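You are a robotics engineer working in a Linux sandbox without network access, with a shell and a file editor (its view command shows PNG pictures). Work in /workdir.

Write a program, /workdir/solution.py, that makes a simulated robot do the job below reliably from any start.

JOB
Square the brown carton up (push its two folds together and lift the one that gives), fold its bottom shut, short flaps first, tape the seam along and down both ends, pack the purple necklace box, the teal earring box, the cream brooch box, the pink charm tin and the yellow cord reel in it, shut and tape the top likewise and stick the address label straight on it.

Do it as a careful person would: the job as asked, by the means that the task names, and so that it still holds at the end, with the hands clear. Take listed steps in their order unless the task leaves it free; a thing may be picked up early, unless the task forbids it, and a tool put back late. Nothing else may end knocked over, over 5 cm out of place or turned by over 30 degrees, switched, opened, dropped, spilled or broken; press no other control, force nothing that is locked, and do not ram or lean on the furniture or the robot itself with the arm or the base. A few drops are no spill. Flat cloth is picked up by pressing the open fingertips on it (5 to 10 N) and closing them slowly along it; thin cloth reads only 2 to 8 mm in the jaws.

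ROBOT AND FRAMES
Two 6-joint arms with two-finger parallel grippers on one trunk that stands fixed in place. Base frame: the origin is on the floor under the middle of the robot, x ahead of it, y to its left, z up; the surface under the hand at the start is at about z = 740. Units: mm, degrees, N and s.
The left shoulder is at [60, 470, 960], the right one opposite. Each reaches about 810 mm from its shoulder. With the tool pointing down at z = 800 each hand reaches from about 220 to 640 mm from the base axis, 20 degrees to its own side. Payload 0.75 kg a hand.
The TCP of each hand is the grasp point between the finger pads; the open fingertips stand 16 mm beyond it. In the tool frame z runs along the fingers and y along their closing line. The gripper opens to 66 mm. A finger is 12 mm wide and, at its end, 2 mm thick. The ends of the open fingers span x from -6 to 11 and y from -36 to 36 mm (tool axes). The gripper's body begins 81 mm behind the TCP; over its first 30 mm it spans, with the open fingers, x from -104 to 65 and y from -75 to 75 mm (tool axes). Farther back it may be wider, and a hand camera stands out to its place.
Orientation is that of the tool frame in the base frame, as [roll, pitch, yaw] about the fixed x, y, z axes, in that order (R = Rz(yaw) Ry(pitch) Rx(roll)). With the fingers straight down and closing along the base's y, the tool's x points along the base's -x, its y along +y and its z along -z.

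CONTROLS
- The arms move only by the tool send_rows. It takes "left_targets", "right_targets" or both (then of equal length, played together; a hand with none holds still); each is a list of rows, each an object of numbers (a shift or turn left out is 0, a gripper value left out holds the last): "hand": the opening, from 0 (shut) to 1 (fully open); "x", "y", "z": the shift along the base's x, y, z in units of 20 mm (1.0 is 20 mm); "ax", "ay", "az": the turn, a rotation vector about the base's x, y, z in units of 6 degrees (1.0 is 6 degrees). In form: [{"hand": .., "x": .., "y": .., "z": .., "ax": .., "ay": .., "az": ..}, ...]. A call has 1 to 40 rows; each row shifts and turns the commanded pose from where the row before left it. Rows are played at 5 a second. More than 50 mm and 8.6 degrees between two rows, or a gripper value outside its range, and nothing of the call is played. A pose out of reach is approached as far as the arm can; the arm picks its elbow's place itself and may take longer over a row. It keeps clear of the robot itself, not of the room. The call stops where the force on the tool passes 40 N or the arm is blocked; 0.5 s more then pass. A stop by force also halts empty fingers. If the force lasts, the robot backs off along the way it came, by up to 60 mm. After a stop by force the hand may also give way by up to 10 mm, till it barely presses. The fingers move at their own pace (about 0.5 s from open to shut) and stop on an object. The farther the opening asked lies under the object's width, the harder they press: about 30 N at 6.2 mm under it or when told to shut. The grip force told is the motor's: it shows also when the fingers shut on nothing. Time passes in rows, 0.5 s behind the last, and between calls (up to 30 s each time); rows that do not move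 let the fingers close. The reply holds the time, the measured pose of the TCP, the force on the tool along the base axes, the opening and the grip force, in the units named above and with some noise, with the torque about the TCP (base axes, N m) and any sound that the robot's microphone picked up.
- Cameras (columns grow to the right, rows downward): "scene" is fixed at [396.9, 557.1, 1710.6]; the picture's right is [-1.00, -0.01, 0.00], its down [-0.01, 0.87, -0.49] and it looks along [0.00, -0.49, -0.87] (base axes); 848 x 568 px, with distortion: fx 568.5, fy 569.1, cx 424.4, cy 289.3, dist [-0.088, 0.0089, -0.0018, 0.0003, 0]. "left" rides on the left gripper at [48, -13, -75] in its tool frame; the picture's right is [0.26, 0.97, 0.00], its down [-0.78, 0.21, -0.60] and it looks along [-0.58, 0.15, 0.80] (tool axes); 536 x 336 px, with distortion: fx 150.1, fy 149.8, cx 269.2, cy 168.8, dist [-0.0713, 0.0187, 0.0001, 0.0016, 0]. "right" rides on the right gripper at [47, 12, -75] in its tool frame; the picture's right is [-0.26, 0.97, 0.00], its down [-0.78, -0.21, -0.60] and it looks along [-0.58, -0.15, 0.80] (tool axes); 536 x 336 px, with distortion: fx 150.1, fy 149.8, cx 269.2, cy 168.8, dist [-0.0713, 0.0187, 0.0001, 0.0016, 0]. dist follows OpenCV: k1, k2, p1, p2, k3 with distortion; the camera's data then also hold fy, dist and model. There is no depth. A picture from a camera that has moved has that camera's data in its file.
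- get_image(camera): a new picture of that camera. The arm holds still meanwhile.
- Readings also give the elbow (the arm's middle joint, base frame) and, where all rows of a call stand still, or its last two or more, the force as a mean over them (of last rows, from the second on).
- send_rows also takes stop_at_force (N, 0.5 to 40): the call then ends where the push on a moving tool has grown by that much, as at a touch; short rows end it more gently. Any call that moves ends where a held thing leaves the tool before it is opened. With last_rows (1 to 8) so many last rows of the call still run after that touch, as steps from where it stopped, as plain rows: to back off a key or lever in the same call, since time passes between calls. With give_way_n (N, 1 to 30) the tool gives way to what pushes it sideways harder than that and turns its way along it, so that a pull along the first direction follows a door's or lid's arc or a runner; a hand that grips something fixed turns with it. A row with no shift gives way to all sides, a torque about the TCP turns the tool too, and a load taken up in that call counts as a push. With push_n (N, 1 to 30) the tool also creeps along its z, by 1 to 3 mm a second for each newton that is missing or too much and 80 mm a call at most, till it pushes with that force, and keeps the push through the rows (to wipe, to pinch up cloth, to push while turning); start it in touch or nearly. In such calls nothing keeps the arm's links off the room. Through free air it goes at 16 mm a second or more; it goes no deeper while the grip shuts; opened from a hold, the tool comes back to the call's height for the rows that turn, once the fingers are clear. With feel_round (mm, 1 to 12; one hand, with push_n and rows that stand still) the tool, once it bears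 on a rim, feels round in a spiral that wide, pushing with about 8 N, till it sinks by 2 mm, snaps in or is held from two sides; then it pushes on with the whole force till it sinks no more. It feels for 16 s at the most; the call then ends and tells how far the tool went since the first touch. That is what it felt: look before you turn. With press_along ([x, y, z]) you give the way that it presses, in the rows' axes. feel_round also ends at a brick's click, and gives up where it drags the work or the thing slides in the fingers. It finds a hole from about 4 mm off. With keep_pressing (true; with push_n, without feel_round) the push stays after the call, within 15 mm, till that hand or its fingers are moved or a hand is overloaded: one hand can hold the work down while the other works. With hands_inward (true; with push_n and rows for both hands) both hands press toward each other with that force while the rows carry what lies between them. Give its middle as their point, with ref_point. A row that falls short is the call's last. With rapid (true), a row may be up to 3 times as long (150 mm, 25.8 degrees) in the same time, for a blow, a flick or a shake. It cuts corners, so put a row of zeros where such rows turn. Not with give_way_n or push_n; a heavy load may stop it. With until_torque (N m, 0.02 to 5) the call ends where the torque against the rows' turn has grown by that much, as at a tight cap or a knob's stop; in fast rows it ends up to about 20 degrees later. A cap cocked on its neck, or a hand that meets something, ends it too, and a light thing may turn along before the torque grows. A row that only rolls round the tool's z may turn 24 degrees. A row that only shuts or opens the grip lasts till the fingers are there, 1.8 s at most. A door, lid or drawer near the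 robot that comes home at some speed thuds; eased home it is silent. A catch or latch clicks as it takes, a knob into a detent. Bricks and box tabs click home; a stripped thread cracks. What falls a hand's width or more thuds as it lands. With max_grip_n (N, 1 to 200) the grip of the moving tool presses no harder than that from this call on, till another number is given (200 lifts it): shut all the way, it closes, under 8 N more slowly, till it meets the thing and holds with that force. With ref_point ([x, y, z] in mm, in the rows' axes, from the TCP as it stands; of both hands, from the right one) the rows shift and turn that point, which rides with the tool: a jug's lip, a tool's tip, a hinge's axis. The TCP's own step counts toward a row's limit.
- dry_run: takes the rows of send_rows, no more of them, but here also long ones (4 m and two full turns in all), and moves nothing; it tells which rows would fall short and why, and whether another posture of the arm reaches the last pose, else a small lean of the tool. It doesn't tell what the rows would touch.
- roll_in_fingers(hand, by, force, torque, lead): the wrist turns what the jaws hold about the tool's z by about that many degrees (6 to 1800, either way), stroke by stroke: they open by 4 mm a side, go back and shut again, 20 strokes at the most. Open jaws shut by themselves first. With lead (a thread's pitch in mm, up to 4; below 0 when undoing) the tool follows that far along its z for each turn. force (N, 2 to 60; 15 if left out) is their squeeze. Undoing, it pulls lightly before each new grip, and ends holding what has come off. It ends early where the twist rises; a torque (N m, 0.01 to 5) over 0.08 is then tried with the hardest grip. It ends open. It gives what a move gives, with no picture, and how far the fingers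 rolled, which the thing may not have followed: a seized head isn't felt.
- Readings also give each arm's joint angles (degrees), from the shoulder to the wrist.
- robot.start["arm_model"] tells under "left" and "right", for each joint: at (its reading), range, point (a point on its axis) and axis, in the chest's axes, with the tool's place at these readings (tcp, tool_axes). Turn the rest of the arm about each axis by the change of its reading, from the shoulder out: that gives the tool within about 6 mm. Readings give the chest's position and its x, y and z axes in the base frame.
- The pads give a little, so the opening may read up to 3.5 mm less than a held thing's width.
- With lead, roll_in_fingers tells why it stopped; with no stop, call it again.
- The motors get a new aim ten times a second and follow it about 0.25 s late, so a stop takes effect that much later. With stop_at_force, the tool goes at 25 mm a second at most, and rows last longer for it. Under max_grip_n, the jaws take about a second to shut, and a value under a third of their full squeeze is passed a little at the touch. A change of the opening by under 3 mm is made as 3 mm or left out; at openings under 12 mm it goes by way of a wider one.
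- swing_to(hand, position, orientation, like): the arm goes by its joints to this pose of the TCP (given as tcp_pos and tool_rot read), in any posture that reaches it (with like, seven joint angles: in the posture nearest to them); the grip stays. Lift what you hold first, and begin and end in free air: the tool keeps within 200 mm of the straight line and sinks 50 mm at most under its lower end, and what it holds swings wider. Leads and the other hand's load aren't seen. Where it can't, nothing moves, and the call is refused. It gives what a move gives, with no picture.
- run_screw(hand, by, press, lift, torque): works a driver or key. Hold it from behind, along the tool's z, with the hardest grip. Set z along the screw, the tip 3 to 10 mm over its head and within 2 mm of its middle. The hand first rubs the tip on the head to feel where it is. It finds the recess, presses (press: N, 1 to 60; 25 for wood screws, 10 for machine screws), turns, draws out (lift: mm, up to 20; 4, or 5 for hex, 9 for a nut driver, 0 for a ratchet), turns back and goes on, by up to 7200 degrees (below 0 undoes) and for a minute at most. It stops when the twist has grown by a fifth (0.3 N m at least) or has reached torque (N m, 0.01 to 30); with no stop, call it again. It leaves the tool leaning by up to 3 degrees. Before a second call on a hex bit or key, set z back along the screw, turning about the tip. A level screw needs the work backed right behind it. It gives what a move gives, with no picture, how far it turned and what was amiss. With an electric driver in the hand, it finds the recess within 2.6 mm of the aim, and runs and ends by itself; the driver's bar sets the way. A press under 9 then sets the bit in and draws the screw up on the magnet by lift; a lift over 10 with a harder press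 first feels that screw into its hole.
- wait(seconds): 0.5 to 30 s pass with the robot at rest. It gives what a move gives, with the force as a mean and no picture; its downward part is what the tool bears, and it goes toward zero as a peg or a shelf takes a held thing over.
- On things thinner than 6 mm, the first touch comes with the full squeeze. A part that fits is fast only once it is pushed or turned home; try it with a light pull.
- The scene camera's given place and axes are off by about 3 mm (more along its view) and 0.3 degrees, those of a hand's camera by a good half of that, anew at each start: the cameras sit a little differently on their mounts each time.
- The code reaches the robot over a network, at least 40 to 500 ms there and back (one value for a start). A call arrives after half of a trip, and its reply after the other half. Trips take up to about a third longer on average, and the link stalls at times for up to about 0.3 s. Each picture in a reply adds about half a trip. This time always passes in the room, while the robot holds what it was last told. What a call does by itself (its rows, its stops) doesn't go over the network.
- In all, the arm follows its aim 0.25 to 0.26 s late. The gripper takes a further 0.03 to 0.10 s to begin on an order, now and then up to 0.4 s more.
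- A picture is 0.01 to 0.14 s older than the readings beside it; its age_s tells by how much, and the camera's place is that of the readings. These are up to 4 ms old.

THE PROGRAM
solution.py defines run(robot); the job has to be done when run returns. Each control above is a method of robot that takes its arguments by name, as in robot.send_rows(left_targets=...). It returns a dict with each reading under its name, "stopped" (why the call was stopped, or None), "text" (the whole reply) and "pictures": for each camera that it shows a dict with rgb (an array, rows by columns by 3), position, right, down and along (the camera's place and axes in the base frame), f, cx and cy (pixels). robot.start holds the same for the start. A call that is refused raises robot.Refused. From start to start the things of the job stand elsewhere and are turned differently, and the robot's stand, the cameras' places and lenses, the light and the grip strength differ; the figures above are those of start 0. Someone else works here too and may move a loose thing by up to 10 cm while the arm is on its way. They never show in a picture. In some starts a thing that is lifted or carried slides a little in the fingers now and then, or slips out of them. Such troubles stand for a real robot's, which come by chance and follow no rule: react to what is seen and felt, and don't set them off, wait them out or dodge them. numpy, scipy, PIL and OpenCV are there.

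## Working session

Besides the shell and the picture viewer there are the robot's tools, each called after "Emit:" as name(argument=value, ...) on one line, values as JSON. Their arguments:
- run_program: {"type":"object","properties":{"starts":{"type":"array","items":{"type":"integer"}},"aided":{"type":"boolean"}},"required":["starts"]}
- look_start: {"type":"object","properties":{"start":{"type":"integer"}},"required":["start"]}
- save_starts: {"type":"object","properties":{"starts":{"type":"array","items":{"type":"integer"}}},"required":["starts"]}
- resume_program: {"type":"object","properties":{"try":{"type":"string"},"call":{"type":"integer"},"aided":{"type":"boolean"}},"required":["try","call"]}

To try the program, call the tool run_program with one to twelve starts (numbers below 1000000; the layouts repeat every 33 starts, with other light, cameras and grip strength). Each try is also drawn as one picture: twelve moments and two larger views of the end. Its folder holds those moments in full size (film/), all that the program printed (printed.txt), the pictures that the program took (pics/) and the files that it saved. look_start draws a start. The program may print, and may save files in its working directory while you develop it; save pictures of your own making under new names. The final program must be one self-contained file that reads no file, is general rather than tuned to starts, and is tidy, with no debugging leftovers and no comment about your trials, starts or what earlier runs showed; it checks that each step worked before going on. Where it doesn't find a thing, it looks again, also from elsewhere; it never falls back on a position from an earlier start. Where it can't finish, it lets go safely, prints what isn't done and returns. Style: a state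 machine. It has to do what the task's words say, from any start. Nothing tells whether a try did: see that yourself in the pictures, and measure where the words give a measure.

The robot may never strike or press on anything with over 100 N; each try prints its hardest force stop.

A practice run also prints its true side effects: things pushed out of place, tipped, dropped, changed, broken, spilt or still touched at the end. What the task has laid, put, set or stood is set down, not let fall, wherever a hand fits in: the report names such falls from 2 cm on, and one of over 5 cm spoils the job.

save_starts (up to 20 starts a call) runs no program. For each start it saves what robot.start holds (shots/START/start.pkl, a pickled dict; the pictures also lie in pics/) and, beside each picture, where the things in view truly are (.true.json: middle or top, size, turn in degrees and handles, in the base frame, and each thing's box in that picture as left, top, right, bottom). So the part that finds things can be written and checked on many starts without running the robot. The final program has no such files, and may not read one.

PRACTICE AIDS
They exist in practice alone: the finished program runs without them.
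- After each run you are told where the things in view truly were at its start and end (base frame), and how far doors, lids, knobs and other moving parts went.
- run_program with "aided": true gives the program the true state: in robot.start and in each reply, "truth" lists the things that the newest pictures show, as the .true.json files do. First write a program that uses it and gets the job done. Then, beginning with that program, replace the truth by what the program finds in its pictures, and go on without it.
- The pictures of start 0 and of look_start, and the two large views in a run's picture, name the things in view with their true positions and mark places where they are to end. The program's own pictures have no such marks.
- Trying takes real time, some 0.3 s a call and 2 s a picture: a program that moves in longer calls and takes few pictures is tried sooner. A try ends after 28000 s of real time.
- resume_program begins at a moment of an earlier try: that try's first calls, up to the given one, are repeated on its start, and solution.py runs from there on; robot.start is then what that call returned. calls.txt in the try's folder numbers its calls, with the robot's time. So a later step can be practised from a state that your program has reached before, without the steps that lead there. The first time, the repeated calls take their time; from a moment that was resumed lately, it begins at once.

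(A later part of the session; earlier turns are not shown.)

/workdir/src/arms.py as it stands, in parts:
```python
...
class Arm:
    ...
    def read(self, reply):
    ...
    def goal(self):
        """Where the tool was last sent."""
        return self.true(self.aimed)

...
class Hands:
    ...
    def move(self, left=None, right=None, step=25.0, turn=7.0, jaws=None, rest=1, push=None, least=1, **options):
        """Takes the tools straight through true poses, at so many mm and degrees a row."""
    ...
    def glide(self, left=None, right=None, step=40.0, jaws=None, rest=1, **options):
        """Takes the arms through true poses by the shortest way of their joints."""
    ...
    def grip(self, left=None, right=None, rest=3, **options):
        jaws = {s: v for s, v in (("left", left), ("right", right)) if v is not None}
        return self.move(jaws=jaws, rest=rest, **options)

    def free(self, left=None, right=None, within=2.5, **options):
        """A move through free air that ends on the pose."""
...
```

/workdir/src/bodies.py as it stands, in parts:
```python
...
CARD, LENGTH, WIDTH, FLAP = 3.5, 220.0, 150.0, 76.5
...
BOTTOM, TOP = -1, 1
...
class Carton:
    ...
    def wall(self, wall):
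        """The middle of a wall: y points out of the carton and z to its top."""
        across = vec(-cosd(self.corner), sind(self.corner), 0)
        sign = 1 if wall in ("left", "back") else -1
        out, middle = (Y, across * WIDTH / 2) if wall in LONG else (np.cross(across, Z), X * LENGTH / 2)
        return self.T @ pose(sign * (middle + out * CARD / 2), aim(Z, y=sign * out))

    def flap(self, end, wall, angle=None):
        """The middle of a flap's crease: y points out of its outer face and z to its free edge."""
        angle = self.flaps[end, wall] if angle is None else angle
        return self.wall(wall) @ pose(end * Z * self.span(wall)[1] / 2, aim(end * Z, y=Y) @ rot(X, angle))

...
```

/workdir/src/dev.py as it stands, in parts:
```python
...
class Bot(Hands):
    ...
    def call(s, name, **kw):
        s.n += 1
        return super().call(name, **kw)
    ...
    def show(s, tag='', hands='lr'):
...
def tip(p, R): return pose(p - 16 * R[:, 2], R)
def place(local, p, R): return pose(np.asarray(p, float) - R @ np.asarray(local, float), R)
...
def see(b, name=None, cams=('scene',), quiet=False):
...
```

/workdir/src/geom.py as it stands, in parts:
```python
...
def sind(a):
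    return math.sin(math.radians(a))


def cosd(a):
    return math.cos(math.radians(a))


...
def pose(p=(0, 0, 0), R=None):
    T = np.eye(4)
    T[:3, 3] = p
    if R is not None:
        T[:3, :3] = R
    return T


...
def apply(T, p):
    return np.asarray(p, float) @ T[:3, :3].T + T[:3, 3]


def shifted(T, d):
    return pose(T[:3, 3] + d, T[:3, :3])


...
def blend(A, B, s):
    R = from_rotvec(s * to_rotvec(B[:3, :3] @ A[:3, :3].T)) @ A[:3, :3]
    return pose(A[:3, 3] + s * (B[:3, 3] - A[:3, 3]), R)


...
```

Emit:
resume_program(try="runs/035_start0", call=55, aided=true)

```text
start 0: the program crashed; ended at 111 s after 23 calls; force stops 0; side effects: none; picture: runs/036_start0/film.png
truly, at the start (base frame, mm): brown carton middle [484.0, 89.0, 742.0], turned -87.0 degrees; purple necklace box middle [355.0, 327.0, 765.0], turned 92.0 degrees; teal earring box middle [459.0, 288.0, 767.0], turned 92.0 degrees; cream brooch box middle [451.0, 381.0, 766.0], turned 92.0 degrees; pink charm tin middle [558.0, 296.0, 768.0], turned 95.0 degrees; yellow cord reel middle [551.0, 390.0, 769.0], turned 95.0 degrees; address label middle [405.0, -452.0, 815.0], turned -93.0 degrees; brown carton back bottom flap middle [402.0, -65.0, 751.0], turned to 0.0 degrees (shut 90.0, open 0.0); brown carton back wall middle [491.0, -61.0, 751.0], turned to 178.0 degrees (shut 90.0, open 0.0); brown carton front bottom flap middle [396.0, 85.0, 742.0], turned to 0.0 degrees (shut 90.0, open 0.0); brown carton left bottom flap middle [398.0, 120.0, 748.0], turned to 0.0 degrees (shut 90.0, open 0.0); brown carton back top flap middle [580.0, -57.0, 751.0], turned to 0.0 degrees (shut 90.0, open 0.0); brown carton left wall middle [483.0, 124.0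, 748.0], turned to 2.0 degrees (shut 90.0, open 0.0); red tape gun middle [450.0, -293.0, 769.0], turned -3.0 degrees; grey project board middle [460.0, 336.0, 745.0], turned 95.0 degrees; brown carton front top flap middle [573.0, 92.0, 742.0], turned to 0.0 degrees (shut 90.0, open 0.0)
truly, at the end (base frame, mm): brown carton middle [290.0, -20.0, 866.0], turned -92.0 degrees; purple necklace box middle [355.0, 327.0, 765.0], turned 92.0 degrees; brown carton inside top [367.0, -23.0, 911.0], turned -92.0 degrees; teal earring box middle [457.0, 308.0, 767.0], turned 93.0 degrees; cream brooch box middle [451.0, 381.0, 766.0], turned 92.0 degrees; pink charm tin middle [558.0, 296.0, 768.0], turned 95.0 degrees; yellow cord reel middle [551.0, 390.0, 769.0], turned 95.0 degrees; address label middle [405.0, -452.0, 815.0], turned -93.0 degrees; brown carton right bottom flap middle [363.0, -133.0, 951.0], turned to -1.1 degrees (shut 90.0, open 0.0); brown carton left bottom flap middle [371.0, 92.0, 951.0], turned to -0.8 degrees (shut 90.0, open 0.0); brown carton right wall middle [364.0, -132.0, 866.0], turned to 92.0 degrees (shut 90.0, open 0.0); brown carton left wall middle [371.0, 91.0, 866.0], turned to 92.0 degrees (shut 90.0, open 0.0); brown carton back bottom flap middle [444.0, -20.0, 955.0], turned to 0.0 degrees (shut 90.0, open 0.0); brown carton front bottom flap middle [291.0, -20.0, 955.0], turned to 0.4 degrees (shut 90.0, open 0.0); brown carton back wall middle [444.0, -20.0, 866.0], turned to 88.0 degrees (shut 90.0, open 0.0); brown carton right top flap middle [363.0, -132.0, 782.0], turned to -0.0 degrees (shut 90.0, open 0.0)
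truly, parts that move: brown carton back bottom flap turns from 90 (shut) to 0 (open) degrees: 0 at the start, 0 to 0 on the way, 0 at the end; brown carton back wall turns from 90 (shut) to 0 (open) degrees: 178 at the start, 47.5 to 178 on the way, 88 at the end; brown carton front bottom flap turns from 90 (shut) to 0 (open) degrees: 0 at the start, 0 to 0.4 on the way, 0.4 at the end; brown carton left bottom flap turns from 90 (shut) to 0 (open) degrees: 0 at the start, -1.3 to 0 on the way, -0.8 at the end; brown carton back top flap turns from 90 (shut) to 0 (open) degrees: 0 at the start, 0 to 0 on the way, 0 at the end; brown carton left wall turns from 90 (shut) to 0 (open) degrees: 2 at the start, 2 to 132.5 on the way, 92 at the end; brown carton front top flap turns from 90 (shut) to 0 (open) degrees: 0 at the start, 0 to 0 on the way, 0 at the end; brown carton right wall turns from 90 (shut) to 0 (open) degrees: 97.2 at the start, 79.6 to 132.5 on the way, 92 at the end
    s c=483,-54,818 x=-0.05,1.00,0.00 z=1.00,0.05,0.00 th=79.6 B=0,0,0,0 T=0,0,0,-0 err=0.7
[58] back | L p=320,46,845 e=-1,1,-3 r=0,0,0 F=-4,13,5 j=40 | R p=331,-177,842 e=-1,1,-4 r=-0,0,-0 F=-2,-8,6 j=40
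    back c=483,-54,818 x=-0.05,1.00,-0.00 z=1.00,0.05,0.00 th=79.6 B=0,0,0,0 T=0,0,0,-0 err=0.7
[62] grip | L p=373,52,818 e=1,-1,0 r=-0,-0,-0 F=-1,6,-1 j=2 | R p=383,-170,817 e=-0,1,0 r=-0,-0,0 F=4,10,-7 j=2
    grip c=483,-54,818 x=-0.05,1.00,0.00 z=1.00,0.05,-0.00 th=79.6 B=0,-1,0,-0 T=0,0,0,-0 err=0.8
[66] 0 | L p=364,91,826 e=-0,-1,0 r=0,-0,-0 F=3,-14,-11 j=2 | R p=364,-130,827 e=-1,1,1 r=-0,0,1 F=-2,-8,5 j=2
    a0 c=469,-19,827 x=-0.00,1.00,-0.01 z=1.00,0.00,-0.00 th=89.3 B=0,-1,0,-0 T=0,0,0,-0 err=0.6
[68] 20 | L p=356,90,902 e=1,-2,2 r=0,-0,0 F=-0,0,-10 j=2 | R p=356,-130,902 e=-0,1,1 r=-0,-0,0 F=1,2,-10 j=2
    a20 c=455,-21,867 x=0.01,1.00,0.01 z=0.94,-0.00,-0.34 th=90.5 B=0,-1,0,-0 T=0,0,0,-0 err=0.8
[70] 45 | L p=345,90,968 e=0,-2,1 r=0,-0,-0 F=-9,14,-5 j=2 | R p=346,-130,970 e=0,1,2 r=0,-0,0 F=-9,-12,-4 j=2
    a45 c=421,-21,894 x=0.01,1.00,0.00 z=0.71,-0.00,-0.70 th=90.5 B=0,-0,0,-1 T=0,0,0,-0 err=0.4
[72] 70 | L p=348,90,995 e=-0,-2,2 r=-0,-0,-0 F=-14,15,-8 j=2 | R p=348,-130,995 e=-1,1,2 r=0,-0,0 F=-12,-11,-6 j=2
    a70 c=384,-21,893 x=0.02,1.00,0.01 z=0.35,0.00,-0.94 th=91.4 B=0,-1,0,-1 T=0,0,0,-0 err=0.6
[74] 90 | L p=369,90,981 e=-1,-2,0 r=-0,-0,-0 F=-21,18,-7 j=2 | R p=369,-130,982 e=-1,1,2 r=0,-0,0 F=-18,-13,-6 j=2
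    a90 c=367,-21,873 x=0.03,1.00,0.00 z=0.00,0.00,-1.00 th=91.7 B=0,-1,0,-1 T=0,0,0,-0 err=0.7
    down c=367,-20,866 x=0.03,1.00,-0.00 z=-0.00,-0.00,-1.00 th=92.0 B=0,-1,0,-1 T=0,0,0,-0 err=0.9
Traceback (most recent call last):
  File "solution.py", line 16, in run
    b.grip(left=30,right=30); b.move(**{s:shifted(b.arm[s].goal,-b.arm[s].goal[:3,2]*50) for s in SIDE},step=10); b.show('free'); see(b,'free',('scene','left','right'))
                              ~~~~~~^^^^^^^^^^^^^^^^^^^^^^^^^^^^^^^^^^^^^^^^^^^^^^^^^^^^^^^^^^^^^^^^^^^^^^^^^^^^
  File "/workdir/src/arms.py", line 178, in move
    raise Trouble(f"the {s} hand cannot reach {np.round(T[:3, 3])}")
arms.Trouble: the left hand cannot reach [384.  92. 997.]
```

```bash
cd /workdir && tail -3 runs/036_start0/calls.txt
cat > solution.py <<'EOF'
import sys; sys.path.insert(0,'/workdir/src')
from dev import *
def run(robot):
    b=Bot(robot); c=see(b,'s')
    b.grip(left=30,right=30)
    def push(s,a,r,lean=15,out=4):
        F=c.flap(BOTTOM,s,a); n=c.wall(s)[:3,1]
        return tip(apply(F,(0,out,r)),aim(-Z*cosd(lean)-n*sind(lean),x=-X))
    b.move(**{s:[push(s,0,55,0,0),push(s,0,100,5,0)] for s in SIDE},step=10,turn=5); see(b,'free')
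    b.move(**{s:[push(s,0,100,15,30),push(s,0,55,15,25)] for s in SIDE},jaws=dict(left=0,right=0),step=10); b.show('out')
    a0=0
    for a1 in (40,100,120,140):
        angles=np.linspace(a0,a1,1+int((a1-a0)/8)); 
        b.move(**{s:[push(s,a,np.interp(a,(0,90),(55,48)),np.interp(a,(90,140),(15,10))) for a in angles] for s in SIDE},step=8); b.show(a1); see(b,'in%d'%a1,('scene','left','right'))
        a0=a1-55
        b.move(**{s:[push(s,a,np.interp(a,(0,90),(55,48))) for a in np.linspace(a1,a0,8)] for s in SIDE},step=8); b.show(a0); see(b,'out%d'%a1,('scene','left','right'))
EOF
```

```text
76 108.6 s send_rows
77 108.9 s get_image
78 111.0 s send_rows
```

Emit:
resume_program(try="runs/036_start0", call=76, aided=true)

```text
start 0: the program ran to its end; ended at 153 s after 37 calls; force stops 0; side effects: order carton left bottom is still touched; order carton right bottom is still touched; picture: runs/037_start0/film.png
truly, at the start (base frame, mm): brown carton middle [484.0, 89.0, 742.0], turned -87.0 degrees; purple necklace box middle [355.0, 327.0, 765.0], turned 92.0 degrees; teal earring box middle [459.0, 288.0, 767.0], turned 92.0 degrees; cream brooch box middle [451.0, 381.0, 766.0], turned 92.0 degrees; pink charm tin middle [558.0, 296.0, 768.0], turned 95.0 degrees; yellow cord reel middle [551.0, 390.0, 769.0], turned 95.0 degrees; address label middle [405.0, -452.0, 815.0], turned -93.0 degrees; brown carton back bottom flap middle [402.0, -65.0, 751.0], turned to 0.0 degrees (shut 90.0, open 0.0); brown carton back wall middle [491.0, -61.0, 751.0], turned to 178.0 degrees (shut 90.0, open 0.0); brown carton front bottom flap middle [396.0, 85.0, 742.0], turned to 0.0 degrees (shut 90.0, open 0.0); brown carton left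 bottom flap middle [398.0, 120.0, 748.0], turned to 0.0 degrees (shut 90.0, open 0.0); brown carton back top flap middle [580.0, -57.0, 751.0], turned to 0.0 degrees (shut 90.0, open 0.0); brown carton left wall middle [483.0, 124.0, 748.0], turned to 2.0 degrees (shut 90.0, open 0.0); red tape gun middle [450.0, -293.0, 769.0], turned -3.0 degrees; grey project board middle [460.0, 336.0, 745.0], turned 95.0 degrees; brown carton front top flap middle [573.0, 92.0, 742.0], turned to 0.0 degrees (shut 90.0, open 0.0)
truly, at the end (base frame, mm): brown carton middle [290.0, -17.0, 866.0], turned -91.0 degrees; purple necklace box middle [355.0, 327.0, 765.0], turned 92.0 degrees; brown carton inside top [367.0, -19.0, 911.0], turned -91.0 degrees; teal earring box middle [457.0, 308.0, 767.0], turned 93.0 degrees; cream brooch box middle [451.0, 381.0, 766.0], turned 92.0 degrees; pink charm tin middle [558.0, 296.0, 768.0], turned 95.0 degrees; yellow cord reel middle [551.0, 390.0, 769.0], turned 95.0 degrees; address label middle [405.0, -452.0, 815.0], turned -93.0 degrees; brown carton right bottom flap middle [366.0, -94.0, 921.0], turned to 77.8 degrees (shut 90.0, open 0.0); brown carton left bottom flap middle [369.0, 55.0, 921.0], turned to 78.6 degrees (shut 90.0, open 0.0); brown carton right wall middle [365.0, -132.0, 866.0], turned to 89.1 degrees (shut 90.0, open 0.0); brown carton left wall middle [370.0, 92.0, 866.0], turned to 89.1 degrees (shut 90.0, open 0.0); brown carton front bottom flap middle [291.0, -17.0, 955.0], turned to 0.4 degrees (shut 90.0, open 0.0); brown carton back bottom flap middle [444.0, -23.0, 955.0], turned to 0.0 degrees (shut 90.0, open 0.0); brown carton back wall middle [444.0, -23.0, 866.0], turned to 90.9 degrees (shut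 90.0, open 0.0); brown carton right top flap middle [364.0, -132.0, 782.0], turned to -0.0 degrees (shut 90.0, open 0.0)
truly, parts that move: brown carton back bottom flap turns from 90 (shut) to 0 (open) degrees: 0 at the start, 0 to 0 on the way, 0 at the end; brown carton back wall turns from 90 (shut) to 0 (open) degrees: 178 at the start, 88 to 178 on the way, 90.9 at the end; brown carton front bottom flap turns from 90 (shut) to 0 (open) degrees: 0 at the start, 0 to 0.4 on the way, 0.4 at the end; brown carton left bottom flap turns from 90 (shut) to 0 (open) degrees: 0 at the start, -1.3 to 132.6 on the way, 78.6 at the end; brown carton back top flap turns from 90 (shut) to 0 (open) degrees: 0 at the start, 0 to 0 on the way, 0 at the end; brown carton left wall turns from 90 (shut) to 0 (open) degrees: 2 at the start, 2 to 92 on the way, 89.1 at the end; brown carton front top flap turns from 90 (shut) to 0 (open) degrees: 0 at the start, 0 to 0 on the way, 0 at the end; brown carton right wall turns from 90 (shut) to 0 (open) degrees: 79.6 at the start, 79.6 to 92 on the way, 89.1 at the end
    s c=367,-20,866 x=0.03,1.00,-0.00 z=-0.00,-0.00,-1.00 th=92.0 B=0,-1,0,-1 T=0,0,0,-0 err=0.9
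    free c=367,-20,866 x=0.03,1.00,0.00 z=0.00,0.00,-1.00 th=92.0 B=0,-1,0,-1 T=0,0,0,-0 err=0.9
[81] out | L p=371,119,985 e=1,-1,1 r=0,0,0 F=2,-2,7 j=0 | R p=363,-161,984 e=-1,-0,0 r=-0,0,0 F=1,1,6 j=0
[82] 40 | L p=375,67,975 e=4,1,4 r=0,-1,1 F=-10,15,-0 j=0 | R p=367,-107,977 e=4,-2,6 r=0,-1,-0 F=-9,-12,2 j=0
    in40 c=368,-21,866 x=0.03,1.00,0.00 z=0.00,0.00,-1.00 th=91.4 B=0,33,0,31 T=0,0,0,-0 err=0.9
[86] -15 | L p=371,113,982 e=0,-1,1 r=0,-0,0 F=13,-13,2 j=0 | R p=363,-154,981 e=-0,0,0 r=-0,0,0 F=12,13,2 j=0
    out40 c=367,-21,866 x=0.03,1.00,-0.00 z=0.00,-0.00,-1.00 th=91.0 B=0,15,0,14 T=0,0,0,-0 err=0.8
[90] 100 | L p=370,43,929 e=-0,-4,5 r=-1,-0,0 F=-2,0,4 j=0 | R p=363,-85,930 e=-1,2,5 r=1,-0,-0 F=2,3,9 j=0
    in100 c=366,-20,866 x=0.03,1.00,0.00 z=-0.00,0.00,-1.00 th=90.5 B=0,92,0,90 T=0,0,0,-0 err=0.7
[94] 45 | L p=372,62,969 e=1,-0,1 r=0,-0,0 F=12,-16,1 j=0 | R p=364,-103,970 e=0,-0,2 r=-0,-0,-0 F=12,13,-1 j=0
    out100 c=367,-20,866 x=0.03,1.00,0.00 z=0.00,0.00,-1.00 th=90.0 B=0,50,0,49 T=0,0,0,-0 err=0.8
[98] 120 | L p=370,47,912 e=-1,-4,4 r=-1,-1,0 F=3,-4,8 j=0 | R p=362,-89,914 e=-1,3,5 r=1,-1,-0 F=3,4,7 j=0
    in120 c=366,-20,866 x=0.03,1.00,0.00 z=0.00,0.00,-1.00 th=89.9 B=0,113,0,112 T=0,0,0,-0 err=0.9
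[102] 65 | L p=372,52,956 e=1,-0,3 r=-0,-1,0 F=-0,1,-8 j=0 | R p=364,-93,956 e=0,-0,2 r=0,-0,-0 F=1,2,-8 j=0
    out120 c=368,-20,866 x=0.03,1.00,0.00 z=0.00,0.00,-1.00 th=89.8 B=0,63,0,62 T=0,0,0,-0 err=0.8
[106] 140 | L p=370,56,899 e=-1,-4,5 r=-1,-0,0 F=2,-5,8 j=0 | R p=361,-97,900 e=-2,4,5 r=1,-0,0 F=2,4,7 j=0
    in140 c=366,-20,866 x=0.03,1.00,0.00 z=-0.00,0.00,-1.00 th=89.3 B=0,133,0,133 T=0,0,0,-0 err=1.0
[110] 85 | L p=371,47,940 e=0,-1,3 r=0,-0,-0 F=-2,1,-8 j=0 | R p=363,-87,939 e=-0,1,3 r=0,-0,0 F=-0,0,-8 j=0
    out140 c=367,-20,866 x=0.02,1.00,-0.00 z=-0.00,-0.00,-1.00 th=89.1 B=0,79,0,78 T=0,0,0,-0 err=0.8
```

```bash
cd /workdir && cat > solution.py <<'EOF'
import sys; sys.path.insert(0,'/workdir/src')
from dev import *
def run(robot):
    b=Bot(robot); c=see(b,'s')
    def push(s,a,r,lean=15,out=4):
        F=c.flap(BOTTOM,s,a); n=c.wall(s)[:3,1]
        return tip(apply(F,(0,out,r)),aim(-Z*cosd(lean)-n*sind(lean),x=-X))
    b.move(**{s:[push(s,a,50) for a in np.linspace(85,35,6)] for s in SIDE},step=8); b.show('free'); see(b,'free')
    b.call('wait',seconds=10); see(b,'later')
    for a1,r in ((150,42),(165,36)):
        b.move(**{s:[push(s,a,np.interp(a,(60,a1),(50,r)),np.interp(a,(90,140),(15,0 if a1>150 else 5))) for a in np.linspace(50,a1,14)] for s in SIDE},step=8); b.show(a1); see(b,'in%d'%a1,('scene','left','right'))
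        b.move(**{s:[push(s,a,np.interp(a,(60,a1),(50,r)),np.interp(a,(90,140),(15,0 if a1>150 else 5))) for a in np.linspace(a1,50,12)] for s in SIDE},step=8); b.show('out'); see(b,'out%d'%a1,('scene','left','right'))
EOF
```

```text
(no output)
```

Emit:
resume_program(try="runs/037_start0", call=110, aided=true)

```text
start 0: the program ran to its end; ended at 189 s after 21 calls; force stops 0; side effects: none; picture: runs/038_start0/film.png
truly, at the start (base frame, mm): brown carton middle [484.0, 89.0, 742.0], turned -87.0 degrees; purple necklace box middle [355.0, 327.0, 765.0], turned 92.0 degrees; teal earring box middle [459.0, 288.0, 767.0], turned 92.0 degrees; cream brooch box middle [451.0, 381.0, 766.0], turned 92.0 degrees; pink charm tin middle [558.0, 296.0, 768.0], turned 95.0 degrees; yellow cord reel middle [551.0, 390.0, 769.0], turned 95.0 degrees; address label middle [405.0, -452.0, 815.0], turned -93.0 degrees; brown carton back bottom flap middle [402.0, -65.0, 751.0], turned to 0.0 degrees (shut 90.0, open 0.0); brown carton back wall middle [491.0, -61.0, 751.0], turned to 178.0 degrees (shut 90.0, open 0.0); brown carton front bottom flap middle [396.0, 85.0, 742.0], turned to 0.0 degrees (shut 90.0, open 0.0); brown carton left bottom flap middle [398.0, 120.0, 748.0], turned to 0.0 degrees (shut 90.0, open 0.0); brown carton back top flap middle [580.0, -57.0, 751.0], turned to 0.0 degrees (shut 90.0, open 0.0); brown carton left wall middle [483.0, 124.0, 748.0], turned to 2.0 degrees (shut 90.0, open 0.0); red tape gun middle [450.0, -293.0, 769.0], turned -3.0 degrees; grey project board middle [460.0, 336.0, 745.0], turned 95.0 degrees; brown carton front top flap middle [573.0, 92.0, 742.0], turned to 0.0 degrees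 (shut 90.0, open 0.0)
truly, at the end (base frame, mm): brown carton middle [289.0, -17.0, 866.0], turned -91.0 degrees; purple necklace box middle [355.0, 327.0, 765.0], turned 92.0 degrees; brown carton inside top [366.0, -19.0, 911.0], turned -91.0 degrees; teal earring box middle [457.0, 308.0, 767.0], turned 93.0 degrees; cream brooch box middle [451.0, 381.0, 766.0], turned 92.0 degrees; pink charm tin middle [558.0, 296.0, 768.0], turned 95.0 degrees; yellow cord reel middle [551.0, 390.0, 769.0], turned 95.0 degrees; address label middle [405.0, -452.0, 815.0], turned -93.0 degrees; brown carton right bottom flap middle [366.0, -95.0, 913.0], turned to 90.4 degrees (shut 90.0, open 0.0); brown carton left bottom flap middle [367.0, 52.0, 913.0], turned to 90.3 degrees (shut 90.0, open 0.0); brown carton left wall middle [369.0, 90.0, 866.0], turned to 88.0 degrees (shut 90.0, open 0.0); brown carton right wall middle [364.0, -133.0, 866.0], turned to 88.0 degrees (shut 90.0, open 0.0); brown carton back bottom flap middle [443.0, -26.0, 955.0], turned to 0.0 degrees (shut 90.0, open 0.0); brown carton front bottom flap middle [290.0, -17.0, 955.0], turned to 0.4 degrees (shut 90.0, open 0.0); brown carton back wall middle [443.0, -26.0, 866.0], turned to 92.0 degrees (shut 90.0, open 0.0); brown carton left top flap middle [369.0, 90.0, 782.0], turned to 0.0 degrees (shut 90.0, open 0.0)
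truly, parts that move: brown carton back bottom flap turns from 90 (shut) to 0 (open) degrees: 0 at the start, 0 to 0 on the way, 0 at the end; brown carton back wall turns from 90 (shut) to 0 (open) degrees: 178 at the start, 88 to 178 on the way, 92 at the end; brown carton front bottom flap turns from 90 (shut) to 0 (open) degrees: 0 at the start, 0 to 0.4 on the way, 0.4 at the end; brown carton left bottom flap turns from 90 (shut) to 0 (open) degrees: 0 at the start, -0.8 to 155 on the way, 90.3 at the end; brown carton back top flap turns from 90 (shut) to 0 (open) degrees: 0 at the start, 0 to 0 on the way, 0 at the end; brown carton left wall turns from 90 (shut) to 0 (open) degrees: 2 at the start, 2 to 92 on the way, 88 at the end; brown carton front top flap turns from 90 (shut) to 0 (open) degrees: 0 at the start, 0 to 0 on the way, 0 at the end; brown carton right bottom flap turns from 90 (shut) to 0 (open) degrees: -1.1 at the start, -1.1 to 155.6 on the way, 90.4 at the end
    s c=367,-20,866 x=0.02,1.00,-0.00 z=-0.00,-0.00,-1.00 th=89.1 B=0,79,0,78 T=0,0,0,-0 err=0.8
[112] free | L p=369,70,973 e=-0,-0,1 r=0,-0,0 F=12,-14,1 j=0 | R p=365,-111,972 e=-0,-1,-0 r=-0,-0,-0 F=11,13,-1 j=0
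    free c=367,-20,866 x=0.02,1.00,-0.00 z=-0.00,-0.00,-1.00 th=88.6 B=0,75,0,75 T=0,0,0,-0 err=0.8
    later c=367,-20,866 x=0.02,1.00,-0.00 z=-0.00,-0.00,-1.00 th=88.6 B=0,75,0,75 T=0,0,0,-0 err=0.8
[116] 150 | L p=366,64,898 e=-3,-5,4 r=-0,-0,-0 F=11,-19,0 j=0 | R p=363,-104,899 e=-2,4,4 r=1,-0,0 F=10,19,-0 j=0
    in150 c=366,-20,866 x=0.02,1.00,0.00 z=0.00,0.00,-1.00 th=88.3 B=0,142,0,142 T=0,0,0,-0 err=1.0
[120] out | L p=368,61,965 e=-1,0,2 r=0,-0,0 F=12,-15,1 j=0 | R p=366,-100,965 e=-0,0,1 r=-0,0,-0 F=12,13,-2 j=0
    out150 c=367,-21,866 x=0.02,1.00,0.00 z=0.00,0.00,-1.00 th=88.2 B=0,82,0,82 T=0,0,0,-0 err=0.9
[124] 165 | L p=365,72,900 e=-5,-6,4 r=-1,-0,-0 F=11,-21,0 j=0 | R p=361,-114,898 e=-4,5,3 r=1,-0,0 F=11,20,1 j=0
    in165 c=364,-21,866 x=0.03,1.00,0.00 z=-0.00,0.00,-1.00 th=88.1 B=0,155,0,156 T=0,0,0,-0 err=0.9
[128] out | L p=368,61,965 e=-0,0,1 r=0,-0,0 F=11,-14,1 j=0 | R p=366,-100,964 e=-0,0,0 r=0,-0,0 F=10,12,-1 j=0
    out165 c=366,-22,866 x=0.02,1.00,0.00 z=-0.00,0.00,-1.00 th=88.0 B=0,90,0,90 T=0,0,0,-0 err=0.8
```

```bash
cd /workdir
cat > solution.py <<'EOF'
import sys; sys.path.insert(0,'/workdir/src')
from dev import *
def run(robot):
    b=Bot(robot); c=see(b,'s')
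    b.move(left=shifted(b.L.goal,vec(0,150,50)),right=shifted(b.R.goal,vec(0,-30,50)))
    F=c.flap(BOTTOM,'front'); G=pose(apply(F,(0,0,FLAP-15))-Y*20,aim(-Z*cosd(20)+Y*sind(20),x=Y))
    b.glide(right=shifted(G,Z*50),jaws=dict(right=40)); b.free(right=G,step=10); b.grip(right=0); b.show('grip','r'); print(b.R.q)
    g=inv(c.T)@b.R.goal; T1=pose((400,-30,867),rot(Z,92)@c.T[:3,:3])
    b.move(right=[blend(c.T,T1,s)@g for s in np.linspace(0,1,10)[1:]],step=10,turn=4); b.show('turned','r'); print(b.R.q)
    b.grip(right=40); b.move(right=shifted(b.R.goal,Z*40)); c=see(b,'turned')
    W=dict(right='front',left='back')
    def push(s,a,r=55,lean=20,out=2):
        F=c.flap(BOTTOM,W[s],a); n=c.wall(W[s])[:3,1]
        return tip(apply(F,(0,out,r)),aim(-Z*cosd(lean)-n*sind(lean),x=-X))
    b.glide(**{s:push(s,0,110,20,30) for s in SIDE},jaws=dict(left=0,right=0)); b.free(**{s:push(s,0,55,20,25) for s in SIDE},step=10); b.show('ready')
    a0=-10
    for a1 in (15,30,50,70,88):
        st=b.move(**{s:[push(s,a,np.interp(a,(0,90),(55,45)),np.interp(a,(0,90),(20,30))) for a in np.linspace(a0,a1,4)] for s in SIDE},step=6); b.show(a1); see(b,'in%d'%a1); a0=a1
        if st: break
    see(b,'e',('left','right'))
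EOF
```

```text
(no output)
```

Emit:
resume_program(try="runs/038_start0", call=112, aided=true)

```text
start 0: the program crashed; ended at 175 s after 7 calls; force stops 0; side effects: none; picture: runs/039_start0/film.png
truly, at the start (base frame, mm): brown carton middle [484.0, 89.0, 742.0], turned -87.0 degrees; purple necklace box middle [355.0, 327.0, 765.0], turned 92.0 degrees; teal earring box middle [459.0, 288.0, 767.0], turned 92.0 degrees; cream brooch box middle [451.0, 381.0, 766.0], turned 92.0 degrees; pink charm tin middle [558.0, 296.0, 768.0], turned 95.0 degrees; yellow cord reel middle [551.0, 390.0, 769.0], turned 95.0 degrees; address label middle [405.0, -452.0, 815.0], turned -93.0 degrees; brown carton back bottom flap middle [402.0, -65.0, 751.0], turned to 0.0 degrees (shut 90.0, open 0.0); brown carton back wall middle [491.0, -61.0, 751.0], turned to 178.0 degrees (shut 90.0, open 0.0); brown carton front bottom flap middle [396.0, 85.0, 742.0], turned to 0.0 degrees (shut 90.0, open 0.0); brown carton left bottom flap middle [398.0, 120.0, 748.0], turned to 0.0 degrees (shut 90.0, open 0.0); brown carton back top flap middle [580.0, -57.0, 751.0], turned to 0.0 degrees (shut 90.0, open 0.0); brown carton left wall middle [483.0, 124.0, 748.0], turned to 2.0 degrees (shut 90.0, open 0.0); red tape gun middle [450.0, -293.0, 769.0], turned -3.0 degrees; grey project board middle [460.0, 336.0, 745.0], turned 95.0 degrees; brown carton front top flap middle [573.0, 92.0, 742.0], turned to 0.0 degrees (shut 90.0, open 0.0)
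truly, at the end (base frame, mm): brown carton middle [399.0, -108.0, 866.0], turned 1.0 degrees; purple necklace box middle [355.0, 327.0, 765.0], turned 92.0 degrees; brown carton inside top [397.0, -32.0, 911.0], turned 1.0 degrees; teal earring box middle [457.0, 308.0, 767.0], turned 93.0 degrees; cream brooch box middle [451.0, 381.0, 766.0], turned 92.0 degrees; pink charm tin middle [558.0, 296.0, 768.0], turned 95.0 degrees; yellow cord reel middle [551.0, 390.0, 769.0], turned 95.0 degrees; address label middle [405.0, -452.0, 815.0], turned -93.0 degrees; brown carton front bottom flap middle [399.0, -109.0, 955.0], turned to -0.5 degrees (shut 90.0, open 0.0); brown carton right bottom flap middle [476.0, -28.0, 923.0], turned to 74.7 degrees (shut 90.0, open 0.0); brown carton left bottom flap middle [326.0, -35.0, 923.0], turned to 75.0 degrees (shut 90.0, open 0.0); brown carton back bottom flap middle [402.0, 45.0, 955.0], turned to 0.0 degrees (shut 90.0, open 0.0); brown carton right wall middle [513.0, -29.0, 866.0], turned to 87.3 degrees (shut 90.0, open 0.0); brown carton left wall middle [289.0, -34.0, 866.0], turned to 87.3 degrees (shut 90.0, open 0.0); brown carton back wall middle [402.0, 45.0, 866.0], turned to 92.7 degrees (shut 90.0, open 0.0); brown carton front top flap middle [399.0, -108.0, 778.0], turned to 0.7 degrees (shut 90.0, open 0.0)
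truly, parts that move: brown carton back bottom flap turns from 90 (shut) to 0 (open) degrees: 0 at the start, 0 to 0 on the way, 0 at the end; brown carton back wall turns from 90 (shut) to 0 (open) degrees: 178 at the start, 90.9 to 178 on the way, 92.7 at the end; brown carton front bottom flap turns from 90 (shut) to 0 (open) degrees: 0 at the start, -0.7 to 0.4 on the way, -0.5 at the end; brown carton left bottom flap turns from 90 (shut) to 0 (open) degrees: 0 at the start, 0 to 78.8 on the way, 75 at the end; brown carton back top flap turns from 90 (shut) to 0 (open) degrees: 0 at the start, 0 to 0 on the way, 0 at the end; brown carton left wall turns from 90 (shut) to 0 (open) degrees: 2 at the start, 2 to 89.1 on the way, 87.3 at the end; brown carton front top flap turns from 90 (shut) to 0 (open) degrees: 0 at the start, 0 to 1 on the way, 0.7 at the end; brown carton right bottom flap turns from 90 (shut) to 0 (open) degrees: 77.8 at the start, 74.7 to 77.8 on the way, 74.7 at the end
    s c=367,-20,866 x=0.02,1.00,-0.00 z=-0.00,-0.00,-1.00 th=88.6 B=0,75,0,75 T=0,0,0,-0 err=0.8
[117] grip | R p=289,-37,978 e=-1,-0,-0 r=-0,-0,-0 F=1,1,6 j=2
[ 58.7  14.9  88.9   9.9  60.3 140.6]
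[118] turned | R p=421,-105,983 e=2,0,4 r=0,-1,-0 F=-11,-8,-2 j=2
[ 41.3  53.4  21.7  11.  121.3  42.3]
Traceback (most recent call last):
  File "solution.py", line 10, in run
    b.grip(right=40); b.move(right=shifted(b.R.goal,Z*40)); c=see(b,'turned')
                      ~~~~~~^^^^^^^^^^^^^^^^^^^^^^^^^^^^^^
  File "/workdir/src/arms.py", line 178, in move
    raise Trouble(f"the {s} hand cannot reach {np.round(T[:3, 3])}")
arms.Trouble: the right hand cannot reach [ 419. -106.  999.]
```

```bash
cd /workdir && python3 - <<'EOF'
s=open('solution.py').read().split('\n')
i=[k for k,l in enumerate(s) if 'b.move(left=shifted(b.L.goal,vec(0,150,50))' in l][0]; j=[k for k,l in enumerate(s) if "c=see(b,'turned')" in l][0]
s[i:j+1]=["    b.grip(right=40); T=pose(b.R.goal[:3,3],rot(Y,-35)@b.R.goal[:3,:3]); b.move(right=[T,shifted(T,Z*40)]); c=see(b,'turned')"]
open('solution.py','w').write('\n'.join(s))
EOF
```

```text
(no output)
```

Emit:
resume_program(try="runs/039_start0", call=118, aided=true)

```text
start 0: the program ran to its end; ended at 193 s after 14 calls; force stops 1, the hardest at 51 N; side effects: order carton back bottom is still touched; order carton front bottom is still touched; picture: runs/040_start0/film.png
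truly, at the start (base frame, mm): brown carton middle [484.0, 89.0, 742.0], turned -87.0 degrees; purple necklace box middle [355.0, 327.0, 765.0], turned 92.0 degrees; teal earring box middle [459.0, 288.0, 767.0], turned 92.0 degrees; cream brooch box middle [451.0, 381.0, 766.0], turned 92.0 degrees; pink charm tin middle [558.0, 296.0, 768.0], turned 95.0 degrees; yellow cord reel middle [551.0, 390.0, 769.0], turned 95.0 degrees; address label middle [405.0, -452.0, 815.0], turned -93.0 degrees; brown carton back bottom flap middle [402.0, -65.0, 751.0], turned to 0.0 degrees (shut 90.0, open 0.0); brown carton back wall middle [491.0, -61.0, 751.0], turned to 178.0 degrees (shut 90.0, open 0.0); brown carton front bottom flap middle [396.0, 85.0, 742.0], turned to 0.0 degrees (shut 90.0, open 0.0); brown carton left bottom flap middle [398.0, 120.0, 748.0], turned to 0.0 degrees (shut 90.0, open 0.0); brown carton back top flap middle [580.0, -57.0, 751.0], turned to 0.0 degrees (shut 90.0, open 0.0); brown carton left wall middle [483.0, 124.0, 748.0], turned to 2.0 degrees (shut 90.0, open 0.0); red tape gun middle [450.0, -293.0, 769.0], turned -3.0 degrees; grey project board middle [460.0, 336.0, 745.0], turned 95.0 degrees; brown carton front top flap middle [573.0, 92.0, 742.0], turned to 0.0 degrees (shut 90.0, open 0.0)
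truly, at the end (base frame, mm): brown carton middle [414.0, -111.0, 866.0], turned -2.0 degrees; purple necklace box middle [355.0, 327.0, 765.0], turned 92.0 degrees; brown carton inside top [417.0, -34.0, 911.0], turned -2.0 degrees; teal earring box middle [457.0, 308.0, 767.0], turned 93.0 degrees; cream brooch box middle [451.0, 381.0, 766.0], turned 92.0 degrees; pink charm tin middle [558.0, 296.0, 768.0], turned 95.0 degrees; yellow cord reel middle [551.0, 390.0, 769.0], turned 95.0 degrees; address label middle [405.0, -452.0, 815.0], turned -93.0 degrees; brown carton back bottom flap middle [420.0, 36.0, 955.0], turned to 10.5 degrees (shut 90.0, open 0.0); brown carton front bottom flap middle [414.0, -103.0, 955.0], turned to 10.8 degrees (shut 90.0, open 0.0); brown carton back wall middle [420.0, 43.0, 866.0], turned to 90.1 degrees (shut 90.0, open 0.0); brown carton left bottom flap middle [342.0, -31.0, 923.0], turned to 75.6 degrees (shut 90.0, open 0.0); brown carton right bottom flap middle [492.0, -37.0, 923.0], turned to 75.5 degrees (shut 90.0, open 0.0); brown carton right wall middle [529.0, -38.0, 866.0], turned to 89.9 degrees (shut 90.0, open 0.0); brown carton back top flap middle [420.0, 43.0, 778.0], turned to 0.0 degrees (shut 90.0, open 0.0); brown carton front top flap middle [414.0, -110.0, 778.0], turned to 1.0 degrees (shut 90.0, open 0.0)
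truly, parts that move: brown carton back bottom flap turns from 90 (shut) to 0 (open) degrees: 0 at the start, 0 to 11 on the way, 10.5 at the end; brown carton back wall turns from 90 (shut) to 0 (open) degrees: 178 at the start, 90.1 to 178 on the way, 90.1 at the end; brown carton front bottom flap turns from 90 (shut) to 0 (open) degrees: 0 at the start, -0.7 to 11.1 on the way, 10.8 at the end; brown carton left bottom flap turns from 90 (shut) to 0 (open) degrees: 0 at the start, 0 to 78.8 on the way, 75.6 at the end; brown carton back top flap turns from 90 (shut) to 0 (open) degrees: 0 at the start, 0 to 0.7 on the way, 0 at the end; brown carton left wall turns from 90 (shut) to 0 (open) degrees: 2 at the start, 2 to 89.9 on the way, 89.9 at the end; brown carton front top flap turns from 90 (shut) to 0 (open) degrees: 0 at the start, 0 to 1 on the way, 1 at the end; brown carton right bottom flap turns from 90 (shut) to 0 (open) degrees: 77.8 at the start, 74.7 to 77.8 on the way, 75.5 at the end
    s c=399,-32,869 x=-1.00,-0.02,-0.03 z=0.03,-0.00,-1.00 th=87.3 B=-1,75,0,75 T=1,0,0,-0 err=0.6
    turned c=401,-32,866 x=-1.00,-0.02,0.00 z=-0.00,-0.00,-1.00 th=87.3 B=-1,75,0,75 T=1,0,0,-0 err=0.6
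[124] ready | L p=402,75,986 e=-0,-1,-1 r=0,-0,0 F=3,-2,6 j=0 | R p=400,-140,988 e=0,-1,1 r=-0,0,-0 F=2,1,6 j=0
[125] 15 | L p=406,42,986 e=3,3,2 r=0,-0,0 F=-13,18,-0 j=0 | R p=404,-107,988 e=5,-4,4 r=-0,-0,-1 F=-9,-12,1 j=0
    in15 c=404,-33,866 x=-1.00,0.01,0.00 z=-0.00,0.00,-1.00 th=89.6 B=9,75,9,75 T=1,0,0,-0 err=0.5
[127] 30 | L p=413,39,985 e=10,12,8 r=1,-1,1 F=-12,24,8 j=0 | R p=410,-105,987 e=11,-14,10 r=-1,-1,-1 F=-6,-20,10 j=0
    in30 c=410,-34,866 x=-1.00,0.03,0.00 z=-0.00,0.00,-1.00 th=89.9 B=11,75,11,75 T=1,0,0,-0 err=0.6
STOP stopped in row 5 (right hand): the force on the tool passed its limit at 51 N (the reading
[129] 50 | L p=420,40,985 e=-0,1,1 r=-0,0,0 F=-5,7,-0 j=0 | R p=416,-106,987 e=-1,-0,-0 r=0,0,-0 F=-3,-3,1 j=0
    in50 c=417,-34,866 x=-1.00,0.04,0.00 z=-0.00,0.00,-1.00 th=89.9 B=11,76,10,76 T=1,0,0,-0 err=0.6
    e c=417,-34,866 x=-1.00,0.04,0.00 z=-0.00,-0.00,-1.00 th=89.9 B=11,76,10,76 T=1,0,0,-0 err=0.7
```

```bash
cd /workdir
cat > solution.py <<'EOF'
import sys; sys.path.insert(0,'/workdir/src')
from dev import *
def run(robot):
    b=Bot(robot); c=see(b,'s')
    W=dict(right='front',left='back')
    def push(s,a,r=55,lean=20,out=2,along=0):
        F=c.flap(BOTTOM,W[s],a); n=c.wall(W[s])[:3,1]
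        return tip(apply(F,(0,out,r))+X*along,aim(-Z*cosd(lean)-n*sind(lean),x=-X))
    n=c.wall('front')[:3,1]; rim=apply(c.T,(0,0,-47))
    Rw=aim(-Z*cosd(8)-n*sind(8),x=-n); wedge=lambda h: place((2.5,0,16),rim+n*20+Z*h,Rw)
    b.move(left=push('left',0,55,40,25),right=shifted(b.R.goal,Z*45))
    b.glide(right=wedge(95),jaws=dict(right=66)); b.free(right=wedge(30),step=10); b.show('over'); print(b.R.q)
    for h in (15,5,-5,-12):
        b.move(right=wedge(h),step=4); b.show(h,'r'); see(b,'w%d'%h,('scene','right'))
    a0=-10
    for a1 in (25,50):
        st=b.move(left=[push('left',a,lean=40) for a in np.linspace(a0,a1,4)],step=6); b.show(a1); see(b,'in%d'%a1); a0=a1
        if st: return
    b.grip(right=50); b.move(right=wedge(80),step=8); see(b,'gone')
    b.move(left=[push('left',a,np.interp(a,(50,90),(55,40)),lean=40) for a in np.linspace(50,92,6)],step=6); b.show('A'); c=see(b,'A')
    b.glide(right=push('right',0,110,30,30),jaws=dict(right=0)); b.free(right=push('right',0,55,30,25),step=10)
    b.move(right=[push('right',a,np.interp(a,(50,90),(55,40)),lean=40) for a in np.linspace(-10,92,12)],step=6); b.show('B'); see(b,'B',('scene','left','right'))
EOF
```

```text
(no output)
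```

Emit:
resume_program(try="runs/040_start0", call=124, aided=true)

```text
start 0: the program ran to its end; ended at 236 s after 34 calls; force stops 0; side effects: order carton is still touched; order carton back is still touched; order carton front bottom is still touched; picture: runs/041_start0/film.png
truly, at the start (base frame, mm): brown carton middle [484.0, 89.0, 742.0], turned -87.0 degrees; purple necklace box middle [355.0, 327.0, 765.0], turned 92.0 degrees; teal earring box middle [459.0, 288.0, 767.0], turned 92.0 degrees; cream brooch box middle [451.0, 381.0, 766.0], turned 92.0 degrees; pink charm tin middle [558.0, 296.0, 768.0], turned 95.0 degrees; yellow cord reel middle [551.0, 390.0, 769.0], turned 95.0 degrees; address label middle [405.0, -452.0, 815.0], turned -93.0 degrees; brown carton back bottom flap middle [402.0, -65.0, 751.0], turned to 0.0 degrees (shut 90.0, open 0.0); brown carton back wall middle [491.0, -61.0, 751.0], turned to 178.0 degrees (shut 90.0, open 0.0); brown carton front bottom flap middle [396.0, 85.0, 742.0], turned to 0.0 degrees (shut 90.0, open 0.0); brown carton left bottom flap middle [398.0, 120.0, 748.0], turned to 0.0 degrees (shut 90.0, open 0.0); brown carton back top flap middle [580.0, -57.0, 751.0], turned to 0.0 degrees (shut 90.0, open 0.0); brown carton left wall middle [483.0, 124.0, 748.0], turned to 2.0 degrees (shut 90.0, open 0.0); red tape gun middle [450.0, -293.0, 769.0], turned -3.0 degrees; grey project board middle [460.0, 336.0, 745.0], turned 95.0 degrees; brown carton front top flap middle [573.0, 92.0, 742.0], turned to 0.0 degrees (shut 90.0, open 0.0)
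truly, at the end (base frame, mm): brown carton middle [416.0, -134.0, 866.0], turned -4.0 degrees; purple necklace box middle [355.0, 327.0, 765.0], turned 92.0 degrees; teal earring box middle [457.0, 308.0, 767.0], turned 93.0 degrees; cream brooch box middle [451.0, 381.0, 766.0], turned 92.0 degrees; pink charm tin middle [558.0, 296.0, 768.0], turned 95.0 degrees; yellow cord reel middle [551.0, 390.0, 769.0], turned 95.0 degrees; address label middle [405.0, -452.0, 815.0], turned -93.0 degrees; brown carton front bottom flap middle [416.0, -132.0, 955.0], turned to 1.5 degrees (shut 90.0, open 0.0); brown carton back bottom flap middle [428.0, 19.0, 954.0], turned to 1.3 degrees (shut 90.0, open 0.0); brown carton back wall middle [428.0, 19.0, 865.0], turned to 90.4 degrees (shut 90.0, open 0.0); brown carton left bottom flap middle [348.0, -51.0, 922.0], turned to 75.2 degrees (shut 90.0, open 0.0); brown carton right bottom flap middle [497.0, -63.0, 922.0], turned to 74.7 degrees (shut 90.0, open 0.0); brown carton left wall middle [311.0, -49.0, 866.0], turned to 89.6 degrees (shut 90.0, open 0.0); brown carton back top flap middle [428.0, 9.0, 777.0], turned to 13.0 degrees (shut 90.0, open 0.0); brown carton front top flap middle [416.0, -136.0, 778.0], turned to -0.9 degrees (shut 90.0, open 0.0); brown carton left top flap middle [311.0, -50.0, 781.0], turned to 0.0 degrees (shut 90.0, open 0.0)
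truly, parts that move: brown carton back bottom flap turns from 90 (shut) to 0 (open) degrees: 0 at the start, 0 to 4.1 on the way, 1.3 at the end; brown carton back wall turns from 90 (shut) to 0 (open) degrees: 178 at the start, 90.4 to 178 on the way, 90.4 at the end; brown carton front bottom flap turns from 90 (shut) to 0 (open) degrees: 0 at the start, -0.7 to 1.5 on the way, 1.5 at the end; brown carton left bottom flap turns from 90 (shut) to 0 (open) degrees: 0 at the start, 0 to 109.1 on the way, 75.2 at the end; brown carton back top flap turns from 90 (shut) to 0 (open) degrees: 0 at the start, 0 to 13 on the way, 13 at the end; brown carton left wall turns from 90 (shut) to 0 (open) degrees: 2 at the start, 2 to 89.7 on the way, 89.6 at the end; brown carton front top flap turns from 90 (shut) to 0 (open) degrees: 0 at the start, -0.9 to 0.9 on the way, -0.9 at the end; brown carton right bottom flap turns from 90 (shut) to 0 (open) degrees: 74.7 at the start, 74.7 to 84.9 on the way, 74.7 at the end
    s c=401,-32,866 x=-1.00,-0.02,0.00 z=-0.00,0.00,-1.00 th=87.3 B=-1,75,0,75 T=1,0,1,-0 err=0.6
[130] over | L p=402,80,985 e=-0,-0,1 r=0,-0,0 F=14,-11,1 j=0 | R p=402,-55,958 e=0,1,-0 r=0,0,0 F=-2,-0,-6 j=66
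[ 49.2  32.8  62.1   3.2  80.  134.1]
[131] 15 | R p=402,-56,946 e=1,1,2 r=0,-0,-0 F=1,2,7 j=66
    w15 c=401,-32,866 x=-1.00,-0.02,0.00 z=-0.00,-0.00,-1.00 th=87.3 B=-1,78,0,75 T=1,0,1,-0 err=0.8
[134] 5 | R p=402,-56,935 e=0,0,2 r=0,-0,-0 F=2,1,5 j=66
    w5 c=401,-32,866 x=-1.00,-0.02,-0.00 z=0.00,-0.00,-1.00 th=87.4 B=-1,86,0,75 T=1,0,1,-0 err=0.5
[137] -5 | R p=401,-56,928 e=-0,0,4 r=0,-0,-0 F=1,1,7 j=65
    w-5 c=401,-32,866 x=-1.00,-0.02,-0.00 z=0.00,-0.00,-1.00 th=87.4 B=-1,93,0,79 T=1,0,1,-0 err=0.6
[140] -12 | R p=401,-56,919 e=-0,1,3 r=0,-0,-0 F=0,1,7 j=65
    w-12 c=402,-31,866 x=-1.00,-0.03,-0.00 z=0.00,-0.00,-1.00 th=87.4 B=-1,99,0,85 T=1,0,1,-0 err=0.6
[143] 25 | L p=405,34,982 e=2,0,2 r=0,-0,1 F=-11,13,-1 j=0 | R p=402,-56,919 e=0,0,2 r=0,-0,-0 F=1,0,7 j=66
    in25 c=405,-43,872 x=-1.00,-0.02,0.00 z=-0.00,0.07,-1.00 th=87.8 B=-1,103,4,84 T=1,0,1,-0 err=0.8
[145] 50 | L p=408,15,968 e=4,1,2 r=0,-0,1 F=-11,15,-0 j=0 | R p=402,-56,919 e=1,0,2 r=0,-0,0 F=-1,1,7 j=66
    in50 c=408,-59,877 x=-1.00,-0.01,-0.00 z=-0.00,0.16,-0.99 th=87.7 B=-1,109,3,82 T=1,0,1,-0 err=0.8
    gone c=406,-75,866 x=-0.99,0.15,0.00 z=-0.00,0.00,-1.00 th=87.8 B=-1,75,2,75 T=1,0,1,-0 err=0.6
[150] A | L p=403,14,929 e=-0,-1,-1 r=0,-0,-0 F=2,-3,5 j=0 | R p=403,-56,1016 e=2,1,8 r=1,-1,-0 F=-11,-12,-8 j=51
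    A c=406,-78,866 x=-0.99,0.15,-0.00 z=0.00,0.00,-1.00 th=87.7 B=-1,75,1,75 T=1,0,0,-0 err=0.5
[155] B | L p=418,30,924 e=14,15,-5 r=1,-1,1 F=3,15,10 j=0 | R p=410,-143,928 e=14,-18,-1 r=-1,-2,-1 F=1,-20,13 j=0
    B c=422,-58,866 x=-1.00,0.08,0.00 z=-0.00,-0.01,-1.00 th=89.6 B=2,75,1,75 T=-1,0,13,-0 err=0.7
```

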